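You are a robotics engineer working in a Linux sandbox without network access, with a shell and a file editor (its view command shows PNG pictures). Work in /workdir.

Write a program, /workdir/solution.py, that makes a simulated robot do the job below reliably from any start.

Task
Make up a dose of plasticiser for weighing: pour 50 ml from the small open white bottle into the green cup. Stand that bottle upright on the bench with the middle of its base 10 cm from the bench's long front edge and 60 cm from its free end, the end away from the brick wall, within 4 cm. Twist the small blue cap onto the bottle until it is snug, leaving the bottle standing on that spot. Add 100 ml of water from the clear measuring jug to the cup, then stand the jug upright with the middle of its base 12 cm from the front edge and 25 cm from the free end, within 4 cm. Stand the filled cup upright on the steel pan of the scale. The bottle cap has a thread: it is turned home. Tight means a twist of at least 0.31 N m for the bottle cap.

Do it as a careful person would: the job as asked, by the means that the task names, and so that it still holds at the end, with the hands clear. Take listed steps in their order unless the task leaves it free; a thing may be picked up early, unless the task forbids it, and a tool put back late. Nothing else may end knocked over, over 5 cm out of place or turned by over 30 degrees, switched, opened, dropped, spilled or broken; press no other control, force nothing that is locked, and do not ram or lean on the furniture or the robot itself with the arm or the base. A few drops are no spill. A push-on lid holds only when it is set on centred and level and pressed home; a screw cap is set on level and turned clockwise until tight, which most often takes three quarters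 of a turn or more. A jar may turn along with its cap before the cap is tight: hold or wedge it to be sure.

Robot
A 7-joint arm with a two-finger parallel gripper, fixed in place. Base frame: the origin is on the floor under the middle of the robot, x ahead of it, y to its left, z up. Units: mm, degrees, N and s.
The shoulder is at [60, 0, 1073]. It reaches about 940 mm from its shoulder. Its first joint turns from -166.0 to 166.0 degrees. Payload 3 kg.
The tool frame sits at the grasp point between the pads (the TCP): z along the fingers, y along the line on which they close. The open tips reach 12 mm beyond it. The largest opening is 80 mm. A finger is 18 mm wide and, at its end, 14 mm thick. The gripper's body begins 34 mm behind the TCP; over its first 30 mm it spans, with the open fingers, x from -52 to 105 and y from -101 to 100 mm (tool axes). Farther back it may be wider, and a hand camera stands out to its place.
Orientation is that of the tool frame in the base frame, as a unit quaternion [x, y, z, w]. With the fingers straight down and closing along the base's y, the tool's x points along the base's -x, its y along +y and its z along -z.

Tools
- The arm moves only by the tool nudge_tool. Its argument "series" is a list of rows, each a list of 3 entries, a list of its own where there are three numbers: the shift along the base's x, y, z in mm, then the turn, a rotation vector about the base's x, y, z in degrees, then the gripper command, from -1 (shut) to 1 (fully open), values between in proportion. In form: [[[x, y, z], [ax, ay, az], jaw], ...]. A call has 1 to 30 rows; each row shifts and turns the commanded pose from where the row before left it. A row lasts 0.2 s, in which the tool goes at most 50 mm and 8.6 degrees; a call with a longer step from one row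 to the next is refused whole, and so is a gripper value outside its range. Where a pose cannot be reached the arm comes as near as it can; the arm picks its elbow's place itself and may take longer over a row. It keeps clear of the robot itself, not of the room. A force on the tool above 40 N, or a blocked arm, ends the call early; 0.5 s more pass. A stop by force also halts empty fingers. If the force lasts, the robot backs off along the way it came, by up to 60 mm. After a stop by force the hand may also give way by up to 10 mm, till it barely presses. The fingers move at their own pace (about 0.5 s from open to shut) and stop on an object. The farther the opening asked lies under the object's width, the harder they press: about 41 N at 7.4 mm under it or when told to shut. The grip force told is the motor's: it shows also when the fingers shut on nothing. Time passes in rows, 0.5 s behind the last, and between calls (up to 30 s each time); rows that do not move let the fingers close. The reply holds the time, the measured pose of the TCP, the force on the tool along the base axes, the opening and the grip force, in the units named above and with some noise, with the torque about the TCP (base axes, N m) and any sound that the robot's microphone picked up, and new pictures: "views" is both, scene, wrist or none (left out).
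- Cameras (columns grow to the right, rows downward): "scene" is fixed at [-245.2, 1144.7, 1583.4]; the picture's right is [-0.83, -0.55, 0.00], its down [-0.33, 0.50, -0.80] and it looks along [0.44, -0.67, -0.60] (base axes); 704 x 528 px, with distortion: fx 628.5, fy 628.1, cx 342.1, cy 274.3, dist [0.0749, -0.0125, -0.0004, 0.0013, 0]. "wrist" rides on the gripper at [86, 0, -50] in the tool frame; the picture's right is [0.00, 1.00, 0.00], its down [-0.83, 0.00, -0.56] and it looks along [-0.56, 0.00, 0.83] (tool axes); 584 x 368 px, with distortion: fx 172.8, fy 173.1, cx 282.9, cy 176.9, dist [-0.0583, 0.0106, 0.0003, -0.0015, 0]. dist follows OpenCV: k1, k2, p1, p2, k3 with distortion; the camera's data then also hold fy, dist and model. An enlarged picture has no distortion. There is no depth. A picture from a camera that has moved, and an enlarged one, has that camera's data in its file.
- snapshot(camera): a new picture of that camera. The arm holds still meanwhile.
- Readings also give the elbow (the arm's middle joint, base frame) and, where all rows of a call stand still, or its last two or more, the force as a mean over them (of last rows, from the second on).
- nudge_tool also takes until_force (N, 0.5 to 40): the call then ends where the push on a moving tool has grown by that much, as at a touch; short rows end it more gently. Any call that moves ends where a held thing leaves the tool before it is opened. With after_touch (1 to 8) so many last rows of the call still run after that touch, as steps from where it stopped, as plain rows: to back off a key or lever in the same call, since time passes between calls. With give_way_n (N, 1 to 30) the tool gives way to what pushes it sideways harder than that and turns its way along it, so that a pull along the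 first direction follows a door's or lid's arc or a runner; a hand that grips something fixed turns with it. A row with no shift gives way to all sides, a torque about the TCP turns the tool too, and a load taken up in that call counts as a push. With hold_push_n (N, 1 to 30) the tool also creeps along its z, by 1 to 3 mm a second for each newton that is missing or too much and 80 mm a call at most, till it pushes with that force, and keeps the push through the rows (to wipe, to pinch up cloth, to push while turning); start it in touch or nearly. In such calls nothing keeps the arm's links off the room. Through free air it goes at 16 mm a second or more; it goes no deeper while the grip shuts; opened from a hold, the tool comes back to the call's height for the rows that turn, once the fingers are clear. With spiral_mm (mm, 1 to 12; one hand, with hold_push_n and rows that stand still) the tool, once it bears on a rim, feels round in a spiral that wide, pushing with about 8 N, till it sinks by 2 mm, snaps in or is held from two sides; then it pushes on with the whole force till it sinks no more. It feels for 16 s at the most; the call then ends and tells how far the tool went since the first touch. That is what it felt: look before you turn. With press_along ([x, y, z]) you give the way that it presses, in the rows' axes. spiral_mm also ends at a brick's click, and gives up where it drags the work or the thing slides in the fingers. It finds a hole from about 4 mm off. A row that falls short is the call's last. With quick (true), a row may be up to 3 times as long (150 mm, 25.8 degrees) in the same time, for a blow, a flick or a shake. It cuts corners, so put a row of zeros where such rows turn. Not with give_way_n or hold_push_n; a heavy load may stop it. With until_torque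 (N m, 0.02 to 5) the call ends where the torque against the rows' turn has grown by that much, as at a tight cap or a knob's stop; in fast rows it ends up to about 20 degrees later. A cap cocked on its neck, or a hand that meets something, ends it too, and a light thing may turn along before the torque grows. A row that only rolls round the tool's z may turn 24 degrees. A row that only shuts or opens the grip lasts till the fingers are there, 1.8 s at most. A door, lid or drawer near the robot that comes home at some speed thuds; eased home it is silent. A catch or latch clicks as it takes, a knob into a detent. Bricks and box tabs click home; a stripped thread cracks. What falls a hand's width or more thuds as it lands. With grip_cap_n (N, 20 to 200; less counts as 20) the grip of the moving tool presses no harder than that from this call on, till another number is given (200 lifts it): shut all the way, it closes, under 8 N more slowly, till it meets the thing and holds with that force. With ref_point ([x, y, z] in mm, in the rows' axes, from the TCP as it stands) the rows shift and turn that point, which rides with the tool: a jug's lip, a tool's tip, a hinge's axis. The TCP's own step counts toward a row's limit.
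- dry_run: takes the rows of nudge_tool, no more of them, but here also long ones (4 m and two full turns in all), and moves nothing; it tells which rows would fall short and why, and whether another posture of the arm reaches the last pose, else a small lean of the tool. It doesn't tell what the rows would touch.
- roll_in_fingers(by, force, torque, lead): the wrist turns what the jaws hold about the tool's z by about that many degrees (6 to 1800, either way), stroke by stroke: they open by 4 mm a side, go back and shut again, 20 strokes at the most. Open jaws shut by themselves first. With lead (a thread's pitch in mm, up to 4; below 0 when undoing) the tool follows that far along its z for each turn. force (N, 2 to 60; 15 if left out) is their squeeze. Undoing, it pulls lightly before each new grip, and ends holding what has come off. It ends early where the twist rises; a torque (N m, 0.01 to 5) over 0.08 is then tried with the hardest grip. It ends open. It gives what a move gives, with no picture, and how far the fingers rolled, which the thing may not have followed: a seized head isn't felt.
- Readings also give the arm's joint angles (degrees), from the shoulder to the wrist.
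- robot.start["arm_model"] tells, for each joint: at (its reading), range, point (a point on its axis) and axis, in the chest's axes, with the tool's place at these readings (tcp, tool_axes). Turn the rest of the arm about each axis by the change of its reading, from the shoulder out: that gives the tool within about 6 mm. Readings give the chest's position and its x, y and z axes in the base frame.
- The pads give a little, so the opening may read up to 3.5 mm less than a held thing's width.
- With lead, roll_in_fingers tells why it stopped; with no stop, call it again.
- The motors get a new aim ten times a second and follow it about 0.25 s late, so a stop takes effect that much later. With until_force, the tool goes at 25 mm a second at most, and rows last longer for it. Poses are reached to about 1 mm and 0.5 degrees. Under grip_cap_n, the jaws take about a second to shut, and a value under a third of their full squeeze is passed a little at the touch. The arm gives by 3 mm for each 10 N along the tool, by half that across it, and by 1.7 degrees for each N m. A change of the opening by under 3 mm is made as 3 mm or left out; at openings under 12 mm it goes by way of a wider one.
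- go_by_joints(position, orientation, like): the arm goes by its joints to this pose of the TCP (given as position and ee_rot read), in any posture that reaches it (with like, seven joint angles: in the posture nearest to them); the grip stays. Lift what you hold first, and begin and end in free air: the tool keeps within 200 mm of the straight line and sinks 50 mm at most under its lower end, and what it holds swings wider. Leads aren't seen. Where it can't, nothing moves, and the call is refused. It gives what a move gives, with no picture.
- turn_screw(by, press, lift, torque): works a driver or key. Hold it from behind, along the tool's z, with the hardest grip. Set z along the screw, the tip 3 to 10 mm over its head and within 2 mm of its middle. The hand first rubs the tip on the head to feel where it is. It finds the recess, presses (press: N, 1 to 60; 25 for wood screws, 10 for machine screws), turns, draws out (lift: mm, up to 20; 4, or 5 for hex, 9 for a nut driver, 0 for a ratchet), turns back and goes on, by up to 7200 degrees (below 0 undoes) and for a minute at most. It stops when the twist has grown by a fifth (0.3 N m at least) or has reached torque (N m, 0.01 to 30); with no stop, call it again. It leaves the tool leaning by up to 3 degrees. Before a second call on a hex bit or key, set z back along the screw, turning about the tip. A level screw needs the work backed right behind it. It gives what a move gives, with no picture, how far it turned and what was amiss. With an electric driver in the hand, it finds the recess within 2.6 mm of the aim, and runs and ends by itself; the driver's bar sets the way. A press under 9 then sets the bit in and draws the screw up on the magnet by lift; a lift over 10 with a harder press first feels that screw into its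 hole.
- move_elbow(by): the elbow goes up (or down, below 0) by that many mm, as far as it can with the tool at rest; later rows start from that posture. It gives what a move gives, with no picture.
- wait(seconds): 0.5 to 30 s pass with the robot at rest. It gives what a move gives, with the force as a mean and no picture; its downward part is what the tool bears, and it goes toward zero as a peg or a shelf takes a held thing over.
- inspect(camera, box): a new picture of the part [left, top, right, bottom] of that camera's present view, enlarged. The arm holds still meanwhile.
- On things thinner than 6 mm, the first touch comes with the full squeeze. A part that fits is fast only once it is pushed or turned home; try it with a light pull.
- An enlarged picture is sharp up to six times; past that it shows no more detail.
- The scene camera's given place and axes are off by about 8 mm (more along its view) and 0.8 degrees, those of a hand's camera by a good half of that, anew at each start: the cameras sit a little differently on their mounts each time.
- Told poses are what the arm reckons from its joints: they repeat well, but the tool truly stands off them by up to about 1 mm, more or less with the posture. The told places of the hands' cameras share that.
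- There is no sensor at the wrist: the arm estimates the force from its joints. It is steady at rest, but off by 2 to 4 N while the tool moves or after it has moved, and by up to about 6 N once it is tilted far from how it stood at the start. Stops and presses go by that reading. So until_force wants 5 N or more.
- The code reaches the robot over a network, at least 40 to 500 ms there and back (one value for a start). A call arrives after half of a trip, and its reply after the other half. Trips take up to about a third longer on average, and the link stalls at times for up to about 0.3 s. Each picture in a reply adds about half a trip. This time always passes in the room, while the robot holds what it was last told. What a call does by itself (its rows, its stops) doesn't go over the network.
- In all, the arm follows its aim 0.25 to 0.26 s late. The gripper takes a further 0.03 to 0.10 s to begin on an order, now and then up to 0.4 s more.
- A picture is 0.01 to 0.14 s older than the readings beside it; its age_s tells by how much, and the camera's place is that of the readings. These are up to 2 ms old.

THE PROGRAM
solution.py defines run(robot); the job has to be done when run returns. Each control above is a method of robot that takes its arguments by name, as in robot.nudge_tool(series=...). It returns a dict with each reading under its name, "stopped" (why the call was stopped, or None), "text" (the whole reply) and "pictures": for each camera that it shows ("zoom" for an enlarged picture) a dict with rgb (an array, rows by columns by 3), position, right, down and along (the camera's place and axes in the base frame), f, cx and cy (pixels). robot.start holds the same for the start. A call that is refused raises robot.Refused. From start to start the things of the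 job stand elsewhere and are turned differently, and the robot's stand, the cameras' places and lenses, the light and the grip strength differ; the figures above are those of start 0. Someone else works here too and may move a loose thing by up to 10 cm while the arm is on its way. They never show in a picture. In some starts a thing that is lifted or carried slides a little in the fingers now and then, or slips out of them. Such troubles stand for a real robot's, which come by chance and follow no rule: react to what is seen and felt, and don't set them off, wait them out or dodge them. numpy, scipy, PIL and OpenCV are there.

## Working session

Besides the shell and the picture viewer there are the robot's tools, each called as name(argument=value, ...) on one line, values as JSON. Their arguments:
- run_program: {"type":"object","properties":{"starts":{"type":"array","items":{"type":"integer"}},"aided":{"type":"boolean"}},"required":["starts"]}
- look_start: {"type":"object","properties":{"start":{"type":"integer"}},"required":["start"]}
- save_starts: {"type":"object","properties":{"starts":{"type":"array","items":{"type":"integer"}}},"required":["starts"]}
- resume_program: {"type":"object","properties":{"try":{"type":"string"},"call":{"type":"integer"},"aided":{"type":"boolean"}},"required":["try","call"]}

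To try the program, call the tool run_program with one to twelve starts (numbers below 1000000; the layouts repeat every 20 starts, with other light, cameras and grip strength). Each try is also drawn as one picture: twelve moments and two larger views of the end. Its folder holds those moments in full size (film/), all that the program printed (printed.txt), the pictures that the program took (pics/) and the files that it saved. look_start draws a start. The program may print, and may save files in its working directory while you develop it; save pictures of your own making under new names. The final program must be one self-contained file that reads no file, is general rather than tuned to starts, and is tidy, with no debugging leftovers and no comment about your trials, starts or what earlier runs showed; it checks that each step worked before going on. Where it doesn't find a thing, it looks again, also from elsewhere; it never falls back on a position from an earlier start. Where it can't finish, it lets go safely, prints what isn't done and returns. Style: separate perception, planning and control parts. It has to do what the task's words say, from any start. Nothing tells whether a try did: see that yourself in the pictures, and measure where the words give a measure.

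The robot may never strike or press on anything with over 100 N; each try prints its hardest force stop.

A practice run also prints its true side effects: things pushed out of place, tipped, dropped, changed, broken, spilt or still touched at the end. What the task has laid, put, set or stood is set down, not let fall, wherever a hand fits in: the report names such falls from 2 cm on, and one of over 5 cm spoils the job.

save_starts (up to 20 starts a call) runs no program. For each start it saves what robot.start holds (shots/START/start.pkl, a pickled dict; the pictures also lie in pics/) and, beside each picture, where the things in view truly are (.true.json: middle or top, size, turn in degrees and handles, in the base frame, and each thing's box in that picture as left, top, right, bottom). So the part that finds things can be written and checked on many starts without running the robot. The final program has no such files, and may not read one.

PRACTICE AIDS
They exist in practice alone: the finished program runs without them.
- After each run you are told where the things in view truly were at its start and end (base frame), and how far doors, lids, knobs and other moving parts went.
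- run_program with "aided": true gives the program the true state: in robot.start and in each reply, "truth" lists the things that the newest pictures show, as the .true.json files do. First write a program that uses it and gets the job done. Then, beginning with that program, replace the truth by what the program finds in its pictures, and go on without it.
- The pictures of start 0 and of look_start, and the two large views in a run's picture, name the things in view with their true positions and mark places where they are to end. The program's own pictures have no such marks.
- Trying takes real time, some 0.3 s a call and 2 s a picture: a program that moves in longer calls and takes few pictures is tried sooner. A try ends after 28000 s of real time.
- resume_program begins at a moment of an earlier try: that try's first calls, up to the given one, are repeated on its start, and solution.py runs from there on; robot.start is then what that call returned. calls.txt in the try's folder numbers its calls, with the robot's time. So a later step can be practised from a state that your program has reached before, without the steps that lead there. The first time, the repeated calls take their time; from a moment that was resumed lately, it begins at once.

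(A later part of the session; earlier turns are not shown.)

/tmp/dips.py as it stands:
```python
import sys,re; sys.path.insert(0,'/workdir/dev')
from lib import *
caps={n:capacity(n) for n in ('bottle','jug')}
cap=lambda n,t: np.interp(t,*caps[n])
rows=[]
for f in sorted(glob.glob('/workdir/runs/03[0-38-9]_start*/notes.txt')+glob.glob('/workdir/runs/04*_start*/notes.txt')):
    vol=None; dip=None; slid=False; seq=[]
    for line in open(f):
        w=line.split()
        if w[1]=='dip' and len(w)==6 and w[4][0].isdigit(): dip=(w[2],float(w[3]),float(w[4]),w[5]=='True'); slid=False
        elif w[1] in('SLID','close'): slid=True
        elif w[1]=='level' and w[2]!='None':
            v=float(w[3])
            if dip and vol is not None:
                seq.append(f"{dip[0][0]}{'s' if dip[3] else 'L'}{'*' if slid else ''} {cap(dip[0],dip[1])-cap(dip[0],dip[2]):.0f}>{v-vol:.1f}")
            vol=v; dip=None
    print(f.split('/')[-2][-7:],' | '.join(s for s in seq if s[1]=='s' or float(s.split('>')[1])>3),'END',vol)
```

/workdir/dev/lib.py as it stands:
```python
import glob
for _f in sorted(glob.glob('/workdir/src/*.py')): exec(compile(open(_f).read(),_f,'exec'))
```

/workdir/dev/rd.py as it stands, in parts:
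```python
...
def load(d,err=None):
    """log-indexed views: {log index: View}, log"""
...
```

```bash
cd /workdir; cat > /tmp/tw.py <<'EOF'
import pickle,numpy as np,sys
from scipy.spatial.transform import Rotation as R
np.set_printoptions(precision=1,suppress=True,linewidth=200)
def rows(d):
    L=pickle.load(open(d+'/log.pkl','rb')); notes=open(d+'/notes.txt').read().split('\n')
    idx=[int(l.split()[0]) for l in notes if ' twist ' in l]
    return L,idx
if __name__=='__main__':
    L,idx=rows(sys.argv[1]); prev=None
    for i in range(idx[0],idx[-1]+1):
        n,k,r=L[i]
        if 'position' not in r: continue
        M=R.from_quat(r['ee_rot']).as_matrix(); yaw=np.degrees(np.arctan2(M[1,0],M[0,0]))
        turn=sum(x[1][2] for x in k.get('series',[]))
        print(i,f'{turn:6.1f}',np.array(r['position']),np.array(r['force']),r['wrist_torque'],f'{yaw:7.2f}',r['finger_gap'],r['gripper_force'],(r['stopped'] or '')[:30])
EOF
python3 /tmp/tw.py runs/041_start97 | cut -c1-130
```

```text
153  -70.0 [ 400.9  408.8 1011.2] [-1.1 -0.8 13. ] [-0.16, 0.26, 0.01]  -49.69 37.2 40.9 
154  -70.0 [ 400.9  409.  1010.6] [-1.6 -0.2 14.9] [-0.16, 0.25, -0.05] -119.59 37.2 41.2 
155  -70.0 [ 401.   409.4 1009.7] [-1.4  0.1 13.2] [-0.27, 0.29, 0.09]  170.24 37.2 41.2 
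156    0.0 [ 401.5  409.4 1011.9] [ 0.2  1.6 -0.9] [-0.08, 0.19, 0.04]  170.24 37.2 40.3 
157    0.0 [ 401.3  409.3 1012.5] [ 0.3  2.5 -1.4] [-0.18, 0.07, 0.12]  170.24 58.2 0.1 
158  210.6 [ 401.6  409.3 1015.9] [-0.8  2.3 -1.4] [-0.18, -0.13, -0.05]   20.62 58.2 0.0 
159    0.0 [ 401.7  409.3 1011.9] [-1.8  2.1 -0.6] [-0.04, -0.13, -0.02]   20.51 58.2 0.0 
160    0.0 [ 401.6  409.3 1011.8] [-1.8  2.  -0.6] [-0.01, -0.15, -0.05]   20.51 36.7 40.7 
161    0.0 [ 401.7  409.7 1011.8] [-2.5 -1.1 10. ] [-0.1, -0.18, 0.13]   20.51 36.7 41.0 
162    0.0 [ 401.6  409.4 1011.8] [-2.1  0.9 11. ] [-0.22, 0.17, 0.13]   20.51 36.7 41.0 
163  -70.0 [ 400.6  410.1 1011.6] [-0.5 -0.2 12.9] [-0.23, 0.08, 0.04]  -48.93 36.7 40.8 
164  -70.0 [ 400.5  410.2 1011.6] [ 0.2  0.1 13.7] [-0.13, 0.14, 0.16] -118.92 36.7 40.8 
165    0.0 [ 400.1  410.3 1013.5] [ 1.4  0.4 -3.3] [0.15, 0.25, 0.16] -119.33 36.7 41.0 
166    0.0 [ 400.6  409.6 1014.4] [ 0.8  2.2 -1. ] [-0.17, 0.13, -0.26] -119.33 57.7 0.2 
167  140.4 [ 400.8  410.1 1015.8] [-0.1  0.3 -0.8] [0.16, -0.06, 0.12]   21.09 57.7 0.0 
168    0.0 [ 400.8  410.1 1011.8] [0.1 0.9 0.2] [-0.13, -0.03, 0.02]   20.87 57.7 0.0 
169    0.0 [ 400.8  410.  1011.9] [-0.1  0.6  0.1] [-0.07, -0.06, 0.03]   20.87 36.7 41.1 
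170   -4.0 [ 400.9  410.  1011.9] [-1.1  0.   1.6] [0.08, 0.03, -0.02]   17.25 36.7 40.8 
171   -4.0 [ 400.9  409.9 1011.9] [-1.1  1.6 -0.9] [-0.17, 0.04, -0.03]   13.21 36.7 41.1 
172   -4.0 [ 401.   409.9 1011.9] [0.6 1.4 0.4] [0.09, 0.25, -0.03]    8.95 36.7 40.7 
173   -4.0 [ 401.   409.9 1011.9] [-1.2  0.9 -0.3] [0.01, 0.02, 0.05]    4.93 36.7 40.8 
174   -4.0 [ 401.   409.9 1011.9] [1.3 0.6 1.5] [-0.03, 0.13, 0.02]    1.03 36.7 40.8 
175   -4.0 [ 401.   409.8 1011.9] [1.  2.1 1.4] [-0.11, 0.11, 0.09]   -3.09 36.7 41.5 
176   -4.0 [ 401.   409.8 1011.9] [0.5 2.  0.3] [-0.05, 0.3, -0.01]   -6.77 36.7 40.9 
177   -4.0 [ 401.   409.8 1011.9] [1.  1.3 0.7] [-0.13, 0.19, -0.11]  -10.91 36.7 41.0 
178   -4.0 [ 401.   409.8 1011.9] [-0.6  1.3  0.7] [-0.03, 0.0, -0.07]  -15.06 36.7 41.0 
179   -4.0 [ 401.   409.8 1011.9] [-2.1  0.4  0.1] [0.17, -0.16, -0.03]  -18.76 36.7 41.0 
180   -4.0 [ 401.   409.8 1011.9] [1.  0.5 1.2] [0.0, 0.23, 0.11]  -22.96 36.7 41.2 
181   -4.0 [ 400.9  409.8 1011.9] [-0.1  1.1 -0.3] [-0.02, 0.0, 0.02]  -27.07 36.7 40.7 
182   -4.0 [ 400.9  409.9 1011.9] [ 0.1  1.5 -0.9] [-0.18, -0.05, 0.04]  -30.96 36.7 41.2 
183   -4.0 [ 400.8  409.9 1011.9] [ 0.1  2.4 -0.6] [-0.11, 0.18, 0.01]  -34.91 36.7 41.8 
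184    0.0 [ 401.   410.1 1011.9] [-1.9 -0.1 14.3] [-0.29, 0.34, 0.08]  -34.80 36.7 40.9 
185    0.0 [ 401.3  410.4 1011.9] [-4.3 -2.9 28.8] [-0.42, 0.48, 0.06]  -34.80 36.7 41.2 
186    0.0 [ 401.3  410.5 1011.8] [-3.4 -2.7 34.1] [-0.52, 0.47, 0.13]  -34.80 36.7 41.1 
187    0.0 [ 401.2  410.5 1011.8] [-2.  -1.4 35.6] [-0.58, 0.46, 0.13]  -34.91 36.7 41.0 
188    0.0 [ 401.3  410.6 1011.8] [-2.5 -1.7 37.5] [-0.57, 0.41, 0.12]  -34.91 36.7 41.0 
189   -4.0 [ 402.5  411.6 1011.7] [0.3 0.2 3.5] [-0.01, 0.07, 0.09]  -35.64 36.7 41.0 stopped in row 2: the force on
190    0.0 [ 401.8  411.  1012.6] [ 1.8  1.8 -3.4] [-0.13, 0.41, 0.01]  -35.75 36.7 41.2 
191    0.0 [ 402.   411.3 1014. ] [ 0.   0.9 -1.1] [-0.12, 0.09, -0.03]  -36.11 57.7 0.1 
192   57.6 [ 400.6  409.5 1015.3] [ 0.1  2.3 -0.5] [-0.17, 0.21, -0.03]   21.45 57.7 0.2 
193    0.0 [ 400.6  409.5 1011.8] [1.2 3.  1.1] [-0.24, 0.2, -0.07]   21.43 57.7 0.0 
194    0.0 [ 400.5  409.5 1010.6] [1.  1.6 1.1] [-0.16, 0.24, -0.06]   21.43 37.0 41.0 
195    0.0 [ 400.4  409.9 1010.5] [-0.7  0.1 13.5] [-0.18, 0.24, -0.01]   21.43 37.0 41.9 
196    0.0 [ 400.9  410.4 1010.4] [-3.7 -3.1 28.3] [-0.37, 0.18, -0.09]   21.43 37.0 41.3 
197    0.0 [ 400.7  410.2 1010.3] [-1.7 -1.6 33.3] [-0.33, 0.11, -0.09]   21.43 37.0 40.5 
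198    0.0 [ 400.7  410.3 1010.3] [-1.8 -1.6 35.5] [-0.32, 0.1, -0.08]   21.43 37.0 40.6 
199   -4.0 [ 400.7  410.8 1010.2] [-2.5  0.1 34.1] [-0.35, 0.15, 0.26]   18.06 37.0 40.9 
200   -4.0 [ 401.   411.6 1010.3] [-1.3  0.  33.4] [-0.19, 0.0, 0.21]   14.36 37.0 40.9 
201   -4.0 [ 401.3  411.8 1010.3] [-0.8  1.5 32.7] [-0.35, -0.32, 0.35]   10.33 37.0 41.2 
202   -4.0 [ 402.5  411.5 1010.1] [ 0.6  2.7 33.4] [-0.31, -0.13, 0.24]    5.96 37.0 40.8 
203   -4.0 [ 402.2  411.1 1010.1] [ 0.1  0.9 32.4] [-0.27, -0.32, 0.3]    2.41 37.0 40.7 
204   -4.0 [ 402.2  411.5 1010.1] [-0.6  1.  32.2] [-0.46, -0.09, 0.39]   -1.72 37.0 40.7 
205   -4.0 [ 402.   411.6 1010.1] [-0.2 -1.2 33.4] [-0.2, -0.03, 0.17]   -5.85 37.0 40.8 
206   -4.0 [ 402.   411.4 1010.1] [ 0.8  2.2 33. ] [-0.39, -0.2, 0.39]   -9.76 37.0 41.1 
207   -4.0 [ 402.3  411.2 1010. ] [-0.3 -0.3 34.9] [-0.5, -0.02, 0.35]  -13.90 37.0 41.1 
208   -4.0 [ 402.4  411.1 1010. ] [ 1.8  3.1 32.2] [-0.48, -0.04, 0.4]  -17.83 37.0 41.5 
209   -4.0 [ 402.3  410.5 1010.2] [ 2.  -0.6 32.8] [-0.26, 0.04, 0.43]  -21.79 37.0 41.6 
210   -4.0 [ 402.3  411.2 1010.1] [-1.3  0.3 32.9] [-0.39, -0.1, 0.25]  -25.66 37.0 40.5 
211   -4.0 [ 402.3  410.9 1010.1] [ 2.3 -0.8 33. ] [-0.25, 0.12, 0.25]  -30.02 37.0 40.3 
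212   -4.0 [ 402.6  410.7 1010.1] [ 0.  -0.5 34.4] [-0.5, -0.06, 0.25]  -33.72 37.0 41.1 
213   -4.0 [ 402.3  410.8 1010.1] [ 0.9 -1.8 33.4] [-0.2, 0.0, 0.24]  -37.56 37.0 41.0 
214   -4.0 [ 402.4  410.8 1010.1] [ 0.9  0.5 32. ] [-0.36, 0.2, 0.28]  -41.73 37.0 40.8 
215   -4.0 [ 402.3  410.9 1010. ] [ 1.2 -0.3 31.1] [-0.22, 0.18, 0.33]  -45.69 37.0 41.1 
216    0.0 [ 402.3  411.1 1010. ] [ 1.3 -2.5 35.2] [-0.22, 0.15, 0.21]  -46.05 37.0 40.9 
217    0.0 [ 402.2  410.9 1010. ] [ 2.   0.7 35.1] [-0.18, 0.18, 0.17]  -46.16 37.0 41.4 
218    0.0 [ 402.3  411.1 1010. ] [-0.1 -1.1 37.6] [-0.2, 0.2, 0.13]  -46.16 37.0 40.6 
219    0.0 [ 402.2  411.  1010. ] [ 1.6  1.  35.1] [-0.21, 0.14, 0.14]  -46.31 37.0 41.0 
220    0.0 [ 402.2  411.  1010. ] [ 1.6  1.  35. ] [-0.21, 0.11, 0.13]  -46.31 37.0 41.0 
221    0.0 [ 402.3  411.1 1010. ] [-0.5 -1.  37.5] [-0.29, 0.17, 0.07]  -46.41 37.0 40.7 
222    0.0 [ 402.3  411.1 1010. ] [-0.2 -1.  37.4] [-0.27, 0.17, 0.04]  -46.41 37.0 40.5 
223    0.0 [ 402.2  411.  1010. ] [ 1.4  0.9 35.3] [-0.31, 0.09, 0.01]  -46.41 37.0 40.4 
224    0.0 [ 402.2  411.  1009.9] [ 1.5  0.7 35.4] [-0.24, 0.12, 0.0]  -46.41 37.0 40.9 
225    0.0 [ 402.1  411.  1009.9] [ 1.4  1.  35.5] [-0.28, 0.13, 0.0]  -46.41 37.0 40.6 
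226    0.0 [ 401.1  409.9 1011. ] [ 0.6  1.6 -1.6] [-0.12, 0.08, 0.02]  -46.52 37.0 41.3 
227    0.0 [ 401.2  410.4 1012.3] [-1.1 -0.2 -1. ] [0.2, -0.13, -0.03]  -46.52 58.0 0.1 
228   67.4 [ 401.6  410.3 1014.8] [-0.2  2.  -1.2] [-0.11, -0.01, 0.01]   21.20 58.0 0.0 
229    0.0 [ 401.4  410.5 1011.4] [-0.2  3.7  0.2] [-0.23, 0.05, 0.07]   20.98 58.0 0.0 
230    0.0 [ 401.5  410.3 1011.4] [ 0.1  3.1 -0.1] [-0.18, 0.07, 0.05]   20.98 36.4 40.7 
231    0.0 [ 402.   411.  1011.4] [-2.  -0.9 14.4] [-0.24, 0.39, 0.15]   21.09 36.4 40.6 
232    0.0 [ 402.2  410.9 1011.3] [-5.2 -2.7 28.3] [-0.35, 0.47, 0.12]   21.09 36.4 40.7 
233    0.0 [ 402.1  410.8 1011.2] [-3.1 -4.6 34.4] [-0.44, 0.44, 0.11]   21.09 36.4 41.1 
234    0.0 [ 402.1  410.6 1011.1] [-2.2 -2.3 34. ] [-0.41, 0.44, 0.12]   21.09 36.4 41.0 
235    0.0 [ 402.1  410.7 1011.1] [-2.  -1.7 33.5] [-0.42, 0.43, 0.11]   21.09 36.4 41.1 
236    0.0 [ 402.   410.7 1011.1] [-0.6  0.2 35.2] [-0.36, 0.44, 0.14]   21.09 36.4 40.9 
237   -4.0 [ 401.8  410.9 1011.1] [ 0.2  0.  35.4] [-0.29, 0.4, 0.35]   17.83 36.4 40.9 
238   -4.0 [ 401.6  411.2 1011.1] [ 0.6 -0.1 35.5] [-0.35, 0.4, 0.5]   13.78 36.4 41.2 
239   -4.0 [ 401.5  411.5 1011.1] [-1.8  0.3 36. ] [-0.33, 0.2, 0.43]    9.52 36.4 40.6 
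240   -4.0 [ 402.   411.4 1011.1] [-2.8 -1.1 35.8] [-0.03, 0.16, 0.32]    5.73 36.4 41.8 
241   -4.0 [ 401.7  411.7 1010.9] [-2.1  0.4 36.1] [-0.32, 0.24, 0.39]    1.60 36.4 41.3 
242   -4.0 [ 402.   412.  1010.9] [-2.3 -0.6 34.9] [0.03, 0.14, 0.38]   -2.52 36.4 41.1 
243   -4.0 [ 402.1  411.7 1010.9] [-3.  -3.7 35.7] [-0.03, 0.05, 0.33]   -6.42 36.4 40.8 
244   -4.0 [ 401.6  411.7 1010.9] [ 1.  -1.1 34.8] [-0.11, 0.29, 0.21]  -10.56 36.4 41.2 
245   -4.0 [ 401.6  411.9 1010.9] [ 1.   2.8 32.4] [-0.24, 0.1, 0.07]  -14.25 36.4 41.2 
246   -4.0 [ 401.9  411.9 1010.9] [-1.2 -1.2 35.8] [-0.21, 0.19, 0.35]  -18.30 36.4 40.8 
247   -4.0 [ 401.5  412.  1010.9] [ 0.6 -3.1 35.8] [0.02, 0.33, 0.12]  -22.37 36.4 41.1 
248   -4.0 [ 401.9  411.9 1010.9] [ 1.7 -3.9 36.2] [0.0, 0.28, 0.27]  -26.35 36.4 40.9 
249   -4.0 [ 401.8  411.7 1010.9] [ 1.8 -2.4 35.6] [-0.24, 0.45, 0.3]  -30.38 36.4 40.9 
250   -4.0 [ 402.   411.8 1010.9] [ 0.9 -2.8 34.8] [-0.31, 0.23, 0.21]  -34.44 36.4 40.8 
251   -4.0 [ 402.2  411.5 1010.9] [ 0.7 -1.3 34.3] [-0.32, 0.36, 0.38]  -38.54 36.4 40.6 
252   -4.0 [ 402.5  411.2 1011.1] [ 2.4  0.5 32.4] [-0.31, 0.42, 0.47]  -42.31 36.4 40.8 
253   -4.0 [ 402.7  411.5 1011.1] [ 0.4 -0.9 33.6] [-0.36, 0.16, 0.43]  -46.05 36.4 41.4 
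254   -4.0 [ 402.6  411.3 1011.1] [ 0.6 -2.  35.1] [-0.41, 0.24, 0.31]  -50.31 36.4 41.2 
255   -4.0 [ 402.7  411.3 1011.1] [ 2.2  2.3 34.2] [-0.47, 0.2, 0.24]  -54.41 36.4 41.1 
256   -4.0 [ 402.7  411.1 1011. ] [-0.1 -0.4 34.5] [-0.54, 0.11, 0.33]  -58.41 36.4 41.4 
257   -4.0 [ 402.6  411.4 1011. ] [-0.1 -0.5 34.5] [-0.39, 0.16, 0.32]  -62.26 36.4 41.2 
258   -4.0 [ 402.4  411.4 1011. ] [-1.9 -1.9 34.7] [-0.36, 0.19, 0.41]  -66.33 36.4 40.7 
259   -4.0 [ 402.7  411.4 1011. ] [ 1.2 -0.6 34.2] [-0.44, 0.34, 0.22]  -70.37 36.4 41.1 
260   -4.0 [ 402.3  411.3 1011. ] [ 0.8 -0.2 33.3] [-0.39, 0.5, 0.46]  -74.15 36.4 40.7 
261   -4.0 [ 402.3  411.5 1011. ] [-0.4 -0.9 34.4] [-0.26, 0.16, 0.49]  -78.23 36.4 40.6 
262   -4.0 [ 402.   411.7 1011. ] [ 1.5 -0.2 34.1] [-0.32, 0.39, 0.26]  -82.13 36.4 41.5 
263   -4.0 [ 401.6  411.8 1010.8] [ 1.4 -1.6 35.6] [-0.22, 0.29, 0.27]  -86.19 36.4 41.5 
264   -4.0 [ 401.5  411.9 1010.8] [ 0.5 -0.5 34.8] [-0.06, 0.54, 0.44]  -90.16 36.4 40.6 
265   -4.0 [ 401.7  411.8 1010.8] [ 1.6 -2.8 34.1] [-0.24, 0.32, 0.33]  -94.13 36.4 41.3 
266   -4.0 [ 401.8  411.9 1010.8] [-0.9 -0.6 34.6] [-0.26, 0.28, 0.18]  -98.27 36.4 41.3 
267   -4.0 [ 401.7  411.9 1010.8] [-2.1 -1.7 34.8] [-0.12, 0.25, 0.47] -102.18 36.4 40.8 
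268   -4.0 [ 401.9  411.8 1010.8] [ 0.9  0.3 34.1] [-0.13, 0.31, 0.26] -106.26 36.4 41.1 
269   -4.0 [ 401.7  412.  1010.8] [-0.2 -1.1 35.1] [-0.12, 0.35, 0.43] -110.36 36.4 40.9 
270   -4.0 [ 401.6  411.9 1010.8] [ 1.7  1.1 33.6] [-0.23, 0.36, 0.15] -114.24 36.4 41.4 
271   -4.0 [ 402.   411.7 1010.8] [ 0.5  2.1 33. ] [-0.17, 0.34, 0.31] -118.25 36.4 41.3 
272   -4.0 [ 401.9  411.7 1010.8] [ 1.8  1.1 34.2] [-0.26, 0.12, 0.3] -122.51 36.4 41.0 
273   -4.0 [ 401.9  411.7 1010.8] [ 0.5 -0.8 33.2] [-0.18, 0.16, 0.43] -126.41 36.4 40.8 
274    0.0 [ 400.3  411.2 1012.1] [ 0.8  0.  -3.6] [0.21, 0.22, 0.04] -127.02 36.4 41.4 
275    0.0 [ 400.9  411.9 1012.8] [ 1.  -0.1 -0.1] [0.07, 0.01, -0.23] -127.02 58.5 0.1 
276    0.0 [ 400.7  411.5 1102.9] [-0.2  0.9 -3.5] [0.17, 0.05, -0.02] -127.02 58.5 0.0 
277    0.0 [ 401.2  411.5 1172.7] [ 0.3  2.6 -4.2] [-0.19, 0.07, -0.21] -127.02 58.5 0.0 
278    0.0 [ 441.9  396.6 1130.4] [-1.1  2.  -1.2] [-0.17, 0.14, 0.04]  159.98 58.5 0.1 
280    0.0 [ 448.6  370.9 1127.8] [ 0.4  2.5 -0.4] [-0.33, 0.16, -0.06] -140.47 58.5 0.0 
281    0.0 [ 451.6  352.  1140.7] [0.7 1.5 0.8] [-0.14, 0.1, -0.09]  -77.50 58.5 0.0 
282    0.0 [ 433.6  352.5 1144.3] [ 1.9  1.1 -0.2] [-0.02, 0.29, -0.06]  -12.76 58.5 0.0 
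283    0.0 [ 380.1  374.5 1130.2] [ 0.9  1.5 -0.1] [-0.15, 0.2, -0.01]   60.09 58.5 0.2 
285    0.0 [ 380.2  374.4 1130.2] [0.8 1.7 0. ] [-0.16, 0.22, -0.02]   59.91 58.5 0.1 
286    0.0 [ 400.5  411.3 1105. ] [ 0.9 -0.4 -0.8] [0.2, 0.11, 0.05]   15.06 58.5 0.1 
287    0.0 [ 400.9  411.2 1107.9] [ 0.2 -0.3 -1.2] [0.21, -0.06, -0.06]   14.93 58.5 0.0 
288    0.0 [ 400.9  411.1 1107.7] [ 0.3 -0.2 -1.3] [0.17, -0.05, -0.08]   14.93 58.5 0.0 
289    8.7 [ 401.3  410.9 1015.4] [0.8 1.8 1.4] [-0.05, 0.13, 0.07]   23.77 58.5 0.0 
290    0.0 [ 401.2  410.9 1011.6] [0.7 1.3 2.1] [-0.03, 0.12, -0.02]   23.65 58.5 0.1 
291    0.0 [ 401.1  411.  1011.5] [0.8 1.6 2.4] [-0.02, 0.1, 0.04]   23.65 36.7 41.0 
292    0.0 [ 401.3  411.7 1011.3] [-0.3  0.6  8.7] [-0.09, 0.15, -0.01]   23.65 36.7 41.3 
293    0.0 [ 401.1  411.7 1011.3] [ 1.1  1.  10.8] [-0.12, 0.1, 0.03]   23.65 36.7 40.8 
294  -70.0 [ 401.5  411.8 1011.2] [ 1.4  1.  11.1] [-0.14, 0.17, 0.27]  -46.05 36.7 41.0 
295    0.0 [ 401.   411.6 1012.3] [ 0.3  1.6 -2.6] [0.11, 0.1, 0.01]  -46.16 36.7 40.7 
296    0.0 [ 401.3  411.7 1014.2] [ 0.5  1.  -0.8] [-0.1, 0.14, -0.02]  -46.16 57.7 0.1 
297   65.2 [ 401.2  411.6 1016. ] [-0.5  0.3 -0.8] [0.16, 0.0, -0.06]   18.89 57.7 0.0 
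298    0.0 [ 401.   411.8 1012. ] [ 1.3  1.5 -0.3] [0.0, 0.28, -0.02]   18.75 57.7 0.0 
299    0.0 [ 401.5  412.1 1011.9] [ 2.2  1.9 -0.5] [-0.08, 0.25, -0.06]   18.89 37.0 40.9 
300   -4.0 [ 402.   412.1 1011.6] [0.  0.1 0.9] [0.02, -0.19, -0.03]   15.06 37.0 40.7 
301   -4.0 [ 401.5  411.2 1011.9] [-0.2  1.5  1.7] [0.03, -0.04, 0.01]   10.91 37.0 41.2 
302   -4.0 [ 401.3  411.7 1011.8] [0.4 1.1 0.8] [-0.08, 0.06, 0.13]    7.22 37.0 41.2 
303   -4.0 [ 401.6  411.7 1011.8] [1.8 1.  0.3] [-0.08, 0.15, 0.01]    3.09 37.0 40.8 
304   -4.0 [ 402.   411.6 1011.8] [-1.1  0.5 -0.2] [0.08, -0.1, -0.02]   -1.15 37.0 41.3 
305   -4.0 [ 401.4  412.2 1011.7] [-1.1  0.8  0. ] [0.06, -0.04, -0.1]   -4.82 37.0 40.8 
306   -4.0 [ 401.8  411.7 1012. ] [ 1.3  2.5 -0.7] [-0.1, 0.06, 0.1]   -9.18 37.0 40.9 
307   -4.0 [ 402.   411.8 1011.9] [ 1.6  1.8 -1.3] [-0.16, 0.14, -0.07]  -12.97 37.0 41.2 
308   -4.0 [ 401.7  411.9 1011.9] [ 1.3 -0.4  1.7] [-0.1, 0.28, 0.04]  -17.14 37.0 40.7 
309   -4.0 [ 401.6  411.8 1011.8] [ 0.1 -1.1  0.8] [0.09, 0.13, 0.06]  -21.20 37.0 40.9 
310   -4.0 [ 401.3  411.6 1011.9] [1.8 1.3 0.7] [0.07, 0.3, -0.1]  -25.07 37.0 41.1 
311   -4.0 [ 401.4  412.2 1011.8] [-1.1  0.5  1. ] [-0.09, 0.25, -0.04]  -29.07 37.0 41.2 
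312   -4.0 [ 401.4  411.5 1011.8] [ 1.9  0.7 -0.2] [-0.06, 0.29, 0.07]  -32.88 37.0 40.6 
313   -4.0 [ 401.8  411.6 1011.9] [ 0.8 -0.1 -1.5] [0.14, 0.06, 0.02]  -36.98 37.0 40.9 
314    0.0 [ 402.2  412.  1011.7] [-0.1 -3.4 13.5] [-0.17, 0.28, -0.02]  -36.98 37.0 41.1 
315    0.0 [ 402.5  411.8 1011.4] [-2.5 -3.5 27.6] [-0.23, 0.37, -0.04]  -36.98 37.0 41.1 
316    0.0 [ 402.5  411.9 1011.3] [-2.1 -3.1 33.2] [-0.25, 0.21, -0.15]  -36.98 37.0 40.9 
317    0.0 [ 402.6  412.  1011.3] [-2.3 -3.5 35.6] [-0.28, 0.22, -0.17]  -36.98 37.0 40.6 
318    0.0 [ 402.5  412.  1011.2] [-0.8 -2.1 37.1] [-0.29, 0.22, -0.16]  -36.98 37.0 41.1 
319   -4.0 [ 402.7  412.3 1011.1] [-0.5 -0.6 36.8] [-0.07, 0.58, 0.36]  -40.24 37.0 41.0 
320   -4.0 [ 403.3  413.  1011.4] [0.3 0.9 3.4] [0.04, 0.07, 0.19]  -44.30 37.0 41.1 stopped in row 2: the force on
321    0.0 [ 403.1  412.8 1011.9] [-0.7  0.1 -1.8] [0.17, 0.2, 0.01]  -44.41 37.0 40.8 
322    0.0 [ 403.3  413.  1013.3] [-0.6  0.1 -0.7] [0.21, -0.05, 0.01]  -44.41 58.0 0.0 
323   63.4 [ 403.   412.2 1015. ] [-0.4  0.9 -0.3] [-0.06, 0.06, -0.01]   19.11 58.0 0.1 
324    0.0 [ 402.8  412.1 1010.5] [-1.   0.8  0.1] [0.24, -0.13, 0.09]   19.00 58.0 0.1 
325    0.0 [ 402.8  412.2 1010.5] [-1.3  1.3 -0.3] [0.15, -0.19, 0.07]   19.00 36.7 41.0 
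326    0.0 [ 403.1  412.5 1010.5] [-3.1  0.4 11.8] [-0.01, 0.13, 0.14]   19.00 36.7 40.6 
327    0.0 [ 403.   412.7 1010.4] [-2.6 -1.9 26.3] [-0.33, 0.25, 0.02]   19.00 36.7 40.9 
328    0.0 [ 403.1  412.8 1010.3] [-2.2 -1.7 33.4] [-0.28, 0.18, 0.13]   19.00 36.7 41.1 
329    0.0 [ 403.2  413.  1010.3] [-2.9 -2.4 35.4] [-0.29, 0.16, 0.13]   19.00 36.7 41.4 
330    0.0 [ 403.1  412.9 1010.3] [-1.3 -0.7 35.2] [-0.27, 0.1, 0.12]   19.00 36.7 40.2 
331    0.0 [ 403.2  413.  1010.3] [-1.4 -1.1 37.1] [-0.24, 0.14, 0.12]   19.00 36.7 40.6 
332    0.0 [ 403.2  413.  1010.2] [-1.4 -1.1 36.9] [-0.23, 0.1, 0.11]   19.00 36.7 40.3 
333   -4.0 [ 403.6  413.3 1009.9] [ 0.4 -0.8 33.5] [-0.4, 0.12, 0.36]   15.87 36.7 41.0 
334   -4.0 [ 403.9  413.3 1009.9] [ 0.7  0.5 35.3] [-0.23, 0.01, 0.4]   11.36 36.7 41.1 
335   -4.0 [ 403.9  413.  1009.9] [ 3.2  1.  35.8] [-0.14, 0.25, 0.46]    7.57 36.7 41.0 
336   -4.0 [ 404.   412.9 1009.9] [ 2.1  0.  36. ] [-0.33, 0.18, 0.51]    3.32 36.7 41.0 
337   -4.0 [ 404.1  412.5 1010.1] [ 2.  -2.1 34.3] [-0.13, 0.25, 0.2]   -0.35 36.7 41.1 
338   -4.0 [ 404.3  413.3 1010.1] [ 0.8 -1.8 35.2] [-0.03, -0.17, 0.51]   -4.59 36.7 40.5 
339   -4.0 [ 404.4  412.9 1010.1] [ 0.7 -0.1 35.4] [-0.31, 0.1, 0.4]   -8.38 36.7 40.7 
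340   -4.0 [ 403.9  412.6 1010.2] [ 0.4 -0.2 34.3] [-0.4, -0.1, 0.34]  -12.29 36.7 41.3 
341   -4.0 [ 403.8  413.2 1010. ] [ 1.7  1.1 35. ] [-0.14, -0.02, 0.43]  -16.21 36.7 41.1 
342   -4.0 [ 403.9  413.4 1009.9] [ 4.1 -0.3 34.9] [-0.22, 0.13, 0.46]  -20.28 36.7 41.4 
343   -4.0 [ 404.1  413.  1009.9] [ 1.8 -0.2 35.3] [-0.29, 0.09, 0.48]  -24.13 36.7 40.9 
344   -4.0 [ 404.2  413.1 1009.9] [ 2.8  1.2 33. ] [-0.37, 0.29, 0.25]  -28.38 36.7 40.8 
345   -4.0 [ 403.9  412.7 1009.9] [ 3.2 -0.7 33.8] [-0.35, 0.38, 0.28]  -32.63 36.7 41.4 
346   -4.0 [ 403.9  413.  1009.9] [ 1.9 -0.9 34.6] [-0.32, 0.49, 0.33]  -36.22 36.7 40.7 
347   -4.0 [ 404.   412.8 1009.9] [ 3.3  0.5 34.3] [-0.46, 0.23, 0.18]  -40.24 36.7 40.2 
348   -4.0 [ 404.   412.7 1009.9] [ 2.3  0.7 35.5] [-0.38, 0.27, 0.3]  -44.77 36.7 40.6 
349   -4.0 [ 403.4  413.  1010. ] [ 0.4 -2.1 36.1] [-0.1, 0.38, 0.56]  -48.41 36.7 40.6 
```

```bash
cd /workdir; cat > /tmp/tw2.py <<'EOF'
import sys,glob; sys.path.insert(0,'/tmp')
from tw import *
out=[]
for d in sorted(glob.glob('runs/038_start*')+glob.glob('runs/039_start*')+glob.glob('runs/04*_start*')):
    L,idx=rows(d)
    if not idx: continue
    aim=None; A=[]; B=[]; run=0
    for i in range(idx[0]-12,idx[-1]+1):
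        n,k,r=L[i]
        if 'position' not in r: continue
        Rm=R.from_quat(r['ee_rot'])
        if aim is None or r['stopped'] or n!='nudge_tool': aim=Rm; run=0; continue
        for x in k['series']: aim=R.from_rotvec(x[1],degrees=True)*aim
        turn=sum(x[1][2] for x in k['series'])
        if abs(turn+4)<0.01:
            run+=1
            if run>2: (A if r['force'][2]<10 else B).append((r['wrist_torque'][2],(Rm*aim.inv()).as_rotvec(degrees=True)[2],r['force'][2],r['gripper_force']))
        elif abs(turn)>10 or r['force'][2]<30: run=0
    A,B=np.array(A),np.array(B)
    if not len(B): continue
    a,b=A.mean(0),B.mean(0)
    out.append((b[0]-a[0],(b[1]-a[1])/1.7,b[2]-a[2]))
    print(f'{d[5:]:13s} n {len(A):2d} {len(B):2d} raw {a[0]:5.2f} {b[0]:5.2f} d {b[0]-a[0]:.3f} | lag {a[1]:5.2f} {b[1]:5.2f} d {(b[1]-a[1])/1.7:.3f} | push {a[2]:4.1f} {b[2]:.1f} grip {b[3]:.0f} sd {B[:,0].std():.2f} {B[:,1].std()/1.7:.2f}')
out=np.array(out); np.set_printoptions(precision=3); print(out.mean(0),out.std(0),np.corrcoef(out.T))
EOF
python3 /tmp/tw2.py
```

```text
038_start81   n 12 14 raw -0.25  0.18 d 0.432 | lag -0.28  0.49 d 0.454 | push  0.6 37.7 grip 39 sd 0.08 0.07
038_start82   n 12 14 raw -0.03  0.33 d 0.360 | lag  0.28  0.91 d 0.372 | push -0.2 35.5 grip 24 sd 0.13 0.08
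038_start85   n 12 16 raw -0.10  0.15 d 0.253 | lag  0.04  0.74 d 0.412 | push  0.5 33.9 grip 28 sd 0.11 0.10
038_start86   n 12 48 raw  0.10  0.38 d 0.276 | lag  0.17  0.44 d 0.163 | push  0.3 34.1 grip 42 sd 0.08 0.11
039_start84   n 12 16 raw -0.00  0.33 d 0.328 | lag  0.17  0.89 d 0.425 | push -0.0 33.8 grip 28 sd 0.09 0.08
040_start103  n 12 16 raw  0.06  0.33 d 0.265 | lag -0.25  0.41 d 0.388 | push  1.2 34.8 grip 34 sd 0.07 0.05
040_start87   n 12 16 raw  0.07  0.38 d 0.306 | lag -0.25  0.42 d 0.396 | push  0.3 34.9 grip 26 sd 0.05 0.06
040_start88   n 12 16 raw -0.02  0.30 d 0.321 | lag -0.11  0.59 d 0.412 | push  0.9 33.4 grip 43 sd 0.08 0.08
040_start89   n 12 15 raw  0.09  0.45 d 0.357 | lag  0.25  0.92 d 0.395 | push  0.2 35.8 grip 34 sd 0.08 0.06
040_start90   n 12 16 raw -0.07  0.29 d 0.365 | lag  0.26  0.91 d 0.379 | push -0.3 35.0 grip 21 sd 0.05 0.06
040_start91   n 12 12 raw  0.07  0.42 d 0.348 | lag -0.13  0.75 d 0.516 | push -0.6 36.1 grip 23 sd 0.09 0.14
041_start104  n 12 16 raw -0.06  0.30 d 0.360 | lag  0.41  0.92 d 0.303 | push -0.7 35.3 grip 22 sd 0.09 0.09
041_start92   n 12 16 raw  0.09  0.39 d 0.303 | lag -0.01  0.60 d 0.362 | push  0.3 33.8 grip 37 sd 0.06 0.10
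041_start93   n 12 14 raw  0.07  0.44 d 0.367 | lag  0.27  0.77 d 0.294 | push -0.8 34.0 grip 41 sd 0.07 0.10
041_start94   n 12 16 raw  0.01  0.34 d 0.325 | lag  0.04  0.64 d 0.353 | push -0.1 33.7 grip 42 sd 0.06 0.09
041_start95   n 12 16 raw  0.08  0.37 d 0.289 | lag -0.27  0.39 d 0.386 | push  0.2 35.5 grip 38 sd 0.07 0.11
041_start96   n 12 16 raw  0.06  0.30 d 0.237 | lag  0.30  0.97 d 0.395 | push  1.2 33.5 grip 29 sd 0.09 0.08
041_start97   n 24 65 raw  0.01  0.33 d 0.324 | lag -0.08  0.35 d 0.253 | push  0.2 34.3 grip 41 sd 0.10 0.10
041_start98   n 12 16 raw  0.02  0.30 d 0.274 | lag  0.27  1.00 d 0.426 | push -1.5 35.9 grip 36 sd 0.05 0.05
[ 0.321  0.373 34.682] [0.047 0.075 1.436] [[1.    0.126 0.562]
 [0.126 1.    0.295]
 [0.562 0.295 1.   ]]
```

```bash
cd /workdir; cat dev/tail_twist.py; for d in runs/0[0-3]*; do if grep -q "def dev_run\|def run" $d/solution.py 2>/dev/null && grep -qi "twist\|torque" $d/printed.txt 2>/dev/null; then echo $d $(wc -l < $d/printed.txt); fi; done; tail -12 runs/035_start76/printed.txt runs/035_start69/printed.txt | cut -c1-200
```

```text
def dev_run(robot):
    job=Job(robot); job.attempt(job.observer.survey); job.attempt(lambda: job.stand('bottle'))
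    c=job.capper; arm=job.arm
    def yaws():
        t={x['name']:x for x in robot.snapshot(camera='wrist')['truth']}
        b,k=t.get('plasticiser bottle'),t.get('bottle cap')
        return (b and b['yaw']),(k and k['yaw']),(b and b.get('tilt'))
    c.set_on(); c.regrip(); c.run_down(); c.regrip()
    print('grip',arm.reading['gripper_force'],'seated',yaws())
    idle=c.mean_twist(0.0,10)
    for push in (12.,22.,30.,37.,37.):
        b0=yaws(); r0=c.roll; z0=arm.tool[2,3]
        t=c.mean_twist(push,9)-idle; b=yaws()
        print(push,'F %.1f T %.2f'%(arm.push,t),'roll %.0f'%(c.roll-r0),'bottle %.1f'%wrap(b[0]-b0[0]),'cap %.1f'%wrap(b[1]-b0[1]),'rel %.1f'%wrap(b[1]-b[0]),'sank %.1f'%(z0-arm.tool[2,3]),b[2])
    c.release(); arm.shift(90*UP); print(yaws())
runs/002_start0 53
runs/003_start0 20
runs/004_start0 58
runs/005_start0 61
runs/006_start0 20
runs/007_start0 54
runs/008_start0 105
runs/008_start5 93
runs/010_start5 39
runs/019_start26 10
runs/021_start21 17
runs/032_start74 10tail: option used in invalid context -- 1
```

```bash
cd /workdir; cat runs/035_start76/printed.txt runs/035_start69/printed.txt | cut -c1-200; cat runs/021_start21/printed.txt | cut -c1-220;  cat runs/019_start26/printed.txt | cut -c1-220; python3 - <<'EOF'
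import pickle
L=pickle.load(open('runs/035_start76/log.pkl','rb'))
for n,k,r in L[::-1]:
    if r.get('truth'):
        print([t for t in r['truth'] if 'cap' in t['name'] or 'plasticiser' in t['name']]); break
EOF
```

```text
grip 32.4 seated (-1.0, 44.0, 0)
12.0 F 10.2 T 0.09 roll 35 bottle -36.0 cap -35.0 rel 46.0 sank 0.3 0
22.0 F 21.0 T 0.18 roll 36 bottle -33.0 cap -36.0 rel 42.0 sank 0.0 0
30.0 F 29.0 T 0.25 roll 36 bottle -32.0 cap -35.0 rel 39.0 sank 0.4 0
37.0 F 31.7 T 0.37 roll -132 bottle -30.0 cap -33.0 rel 36.0 sank 0.7 0
37.0 F 34.8 T 0.33 roll 20 bottle -35.0 cap -35.0 rel 35.0 sank -1.3 0
(152.0, -173.0, 0)
Mishap: a move was cut short (the force on the tool passed its limit at 40 N (the readings are from after the stop); the commanded pose is now the measured one).
Mishap: a move was cut short (the force on the tool passed its limit at 40 N (the readings are from after the stop); the commanded pose is now the measured one).
Mishap: a move was cut short (the force on the tool passed its limit at 62 N (the readings are from after the stop); the commanded pose is now the measured one).
Mishap while letting go: a move was cut short (stopped in row 5: the force on the tool passed its limit at 42 N (the readings are from after the stop); the commanded pose is now the measured one).
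Mishap: a move was cut short (the force on the tool passed its limit at 40 N (the readings are from after the stop); the commanded pose is now the measured one).
Mishap: a move was cut short (the force on the tool passed its limit at 40 N (the readings are from after the stop); the commanded pose is now the measured one).
^^^^^
  File "solution.py", line 1534, in go_over
    return any(self.go_to_view(place + (height + rise) * UP + back * inward, place)
               for rise, back in ((0.0, 0.0), (0.0, 90.0), (60.0, -60.0), (0.0, 180.0)))
  File "solution.py", line 1534, in <genexpr>
    return any(self.go_to_view(place + (height + rise) * UP + back * inward, place)
               ~~~~~~~~~~~~~~~^^^^^^^^^^^^^^^^^^^^^^^^^^^^^^^^^^^^^^^^^^^^^^^^^^^^^
  File "solution.py", line 1527, in go_to_view
    self.arm.swing(way)
    ~~~~~~~~~~~~~~^^^^^
  File "solution.py", line 1463, in swing
    self.hop(joints)
    ~~~~~~~~^^^^^^^^
  File "solution.py", line 1476, in hop
    raise Trouble(f"a move was cut short ({self.reading['stopped']})")
<run_path>.Trouble: a move was cut short (the force on the tool passed its limit at 40 N (the readings are from after the stop); the commanded pose is now the measured one)

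start 14.0
12 [0.2, -0.6, 12.4] [1.9, 0.2, 12.2] 0.18 13.0 -134.2 None
20 [-0.1, -1.0, 20.2] [-0.8, -1.0, 19.1] 0.13 10.0 -118.1 None
28 [-1.4, -0.2, 28.1] [1.7, -1.1, 26.3] 0.33 7.0 -102.1 None
33 [1.5, 0.2, 32.1] [0.4, -3.6, 36.4] 0.57 3.0 -86.5 None
36 [0.9, -1.2, 36.0] [-1.3, -1.5, 35.5] 0.35 4.0 -70.6 None
until 0.25 35.8 0.7 -0.02 stopped in row 3: the torque grew by the amount asked; the commanded pose is now the measured one 4.0
until 0.3 36.2 0.5 0.02 stopped in row 3: the torque grew by the amount asked; the commanded pose is now the measured one 3.0
until 0.35 35.8 0.7 0.13 stopped in row 3: the torque grew by the amount asked; the commanded pose is now the measured one 3.0
until 0.4 35.6 2.5 0.21 stopped in row 4: the torque grew by the amount asked; the commanded pose is now the measured one 4.0
until 0.45 36.0 5.3 0.22 stopped in row 8: the torque grew by the amount asked; the commanded pose is now the measured one 3.0
fast [-0.5, 0.2, 36.2] None 3.0 -13.0
38 [-1.3, -0.5, 38.1] None 1.0 -2.7
air until 0.03 0.6 stopped in row 3: the torque g
air until 0.06 2.8 stopped in row 5: the torque g
air until 0.1 4.2 stopped in row 5: the torque g
air until 0.15 8.3 stopped in row 9: the torque g
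Done: find the bench and the things.
Mishap: a move was cut short (stopped in row 15: the force on the tool passed its limit at 45 N (the readings are from after the stop); the commanded pose is now the measured one).
Done: pour the plasticiser (58 ml).
Done: stand the bottle on its spot (3 mm off).
Mishap: the cap's twist came to only 0.26 N m.
Done: cap the bottle (0.32 N m, 19 mm off).
Done: add the water (100 ml).
Done: stand the jug on its spot (2 mm off).
Done: stand the cup on the scale (1 mm from the pan's middle).
Done: check that all is in place (bottle 19 mm off, jug 2 mm off).
[{'name': 'plasticiser bottle', 'centre': [403.0, 363.0, 932.0], 'size': [70.0, 70.0, 165.0], 'yaw': 152.0, 'tilt': 0, 'foot_top_z': [850.0, 1015.0]}, {'name': 'bottle cap', 'centre': [403.0, 363.0, 1010.0], 'size': [38.0, 37.0, 16.0], 'yaw': -173.0, 'tilt': 0, 'foot_top_z': [1002.0, 1018.0]}]
```

```bash
cd /workdir; python3 /tmp/dips.py | tail -8; grep -E "level|dip|SLID|STEP|held bottle|close " runs/041_start98/notes.txt | cut -c1-110 | head -60; grep -H "seated" runs/041*/notes.txt | cut -c1-80;  grep -H "STOP\|HEARD" runs/041*/notes.txt | cut -c1-110
```

```text
tart104 bL 41>36.1 | bs 16>8.1 | bs 3>1.3 | bs 6>3.2 | jL 89>59.9 | jL 32>26.8 | js 20>11.2 | js 5>5.0 END 149.7
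start92 bL 40>33.7 | bs 23>13.5 | bs 1>-0.7 | bs 9>1.8 | jL 83>24.7 | jL 64>69.4 | js -0>1.6 | js 1>0.1 | js 9>2.0 | js 2>1.9 END 150.4
start93 bL 32>23.2 | bL* 13>9.9 | bs 25>13.6 | bs* 0>2.0 | jL 77>37.2 | jL 49>52.4 | js 7>3.1 | js 3>1.7 | js 3>3.2 | js 3>0.0 | js 4>3.7 END 152.5
start94 bL 44>40.4 | bs 18>7.1 | bs -2>0.3 | jL 78>51.8 | jL 37>34.5 | js 14>6.6 | js 9>5.0 END 151.9
start95 bL 38>14.0 | bL 20>10.0 | bL 16>21.5 | bs 4>1.8 | bs* 6>1.0 | jL 86>58.3 | jL 34>26.4 | jL 13>13.3 | js 7>3.2 | js 3>2.5 END 147.7
start96 bL 34>10.6 | bL 26>27.0 | bs 10>4.5 | bs* 13>6.6 | jL 80>5.4 | jL 80>84.6 | js 8>4.6 | js 5>4.7 END 148.0
start97 bL 34>17.9 | bL 24>23.8 | bs 17>7.5 | jL 81>59.5 | jL 31>27.2 | js 16>5.5 | js 7>6.2 END 149.4
start98 bL* 34>7.1 | bL 36>29.1 | bs* 23>7.6 | bs 7>-1.2 | bs 12>1.9 | bs* 6>0.2 | bs 10>9.5 | jL 88>21.7 | jL 57>52.8 | jL 8>8.3 | js 15>5.1 | js 9>7.8 | js 2>1.8 | js -1>-0.5 | js 3>0.6 END 153.9
36 STEP None t 42.8
55 held bottle [-0.4  0.6 -2.4  0. ] 0.81 0.34
56 close bottle True 69.6 35.6
59 held bottle [0. 0. 0. 0.] 0.73 0.0
60 level 4.35 0.0
65 dip bottle 75.0 77.92 False
66 held bottle [0. 0. 0. 0.] 0.74 0.0
67 level 4.35 0.0
72 dip bottle 77.92 80.28 False
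73 held bottle [0. 0. 0. 0.] 0.73 0.0
74 level 4.35 0.0
79 dip bottle 80.28 82.56 False
80 held bottle [-6.6  0.   1.7  1.1] 0.69 0.53
80 SLID
82 level 6.01 7.1
87 dip bottle 81.4 83.82 False
88 held bottle [-6.6  0.   1.6  1.2] 0.73 0.01
89 level 12.57 36.2
94 dip bottle 83.82 85.36 True
95 held bottle [-15.9   0.    3.2   3.1] 0.66 0.61
95 SLID
97 level 14.22 43.8
100 held bottle [-25.2   0.    4.2   3.6] 0.68 0.63
100 SLID
102 held bottle [-25.    0.    4.5   4.1] 0.78 0.0
123 held bottle [ 0.4  0.6 -2.  -0.2] 0.81 0.33
124 close bottle True 68.6 36.2
127 held bottle [0.  0.  0.7 0.3] 0.74 0.01
128 level 14.41 44.6
133 dip bottle 82.93 83.43 True
134 held bottle [0.  0.  0.7 0.3] 0.74 0.01
135 level 14.15 43.4
140 dip bottle 83.43 84.26 True
141 held bottle [0.  0.  0.7 0.3] 0.74 0.02
142 level 14.55 45.3
147 dip bottle 84.18 84.59 True
148 held bottle [-1.   0.  -0.3 -1.3] 0.72 0.23
148 SLID
150 level 14.6 45.5
155 dip bottle 84.58 85.28 True
156 held bottle [-1.   0.  -0.3 -1.3] 0.75 0.0
157 level 16.64 55.0
157 STEP 55 ml t 313.4
159 held bottle [-1.   0.  -0.3 -1.3] 0.79 0.0
161 held bottle [-1.   0.  -0.6 -1.6] 0.75 0.0
167 STEP 3 mm off t 334.6
187 close cap True 37.0 35.5
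269 STEP 0.35 N m, 5 mm off t 494.1
285 close jug True 4.3 36.2
289 level 16.87 56.1
294 dip jug 54.0 57.88 False
296 level 16.92 56.3
301 dip jug 57.88 62.19 False
303 level 21.45 78.0
308 dip jug 62.19 65.38 False
310 level 31.84 130.8
315 dip jug 65.38 65.87 False
317 level 33.39 139.1
322 dip jug 65.87 66.78 True
324 level 34.34 144.2
runs/041_start104/notes.txt:139 seated 1018.6 [0. 0.]
runs/041_start92/notes.txt:139 seated 1018.6 [0. 0.]
runs/041_start93/notes.txt:139 seated 1018.3 [0. 0.]
runs/041_start94/notes.txt:129 seated 1018.3 [0. 0.]
runs/041_start95/notes.txt:160 seated 1018.5 [0. 0.]
runs/041_start96/notes.txt:143 seated 1019.8 [0. 0.]
runs/041_start97/notes.txt:145 seated 1018.0 [0. 0.]
runs/041_start98/notes.txt:201 seated 1018.5 [-0.48  1.74]
runs/041_start93/notes.txt:192 STOP stopped in row 2: the force on the tool passed its limit at 42 N (the read
runs/041_start94/notes.txt:174 STOP stopped in row 2: the force on the tool passed its limit at 40 N (the read
runs/041_start96/notes.txt:299 STOP stopped in row 1: the force on the tool passed its limit at 40 N (the read
runs/041_start97/notes.txt:189 STOP stopped in row 2: the force on the tool passed its limit at 40 N (the read
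runs/041_start97/notes.txt:320 STOP stopped in row 2: the force on the tool passed its limit at 40 N (the read
```

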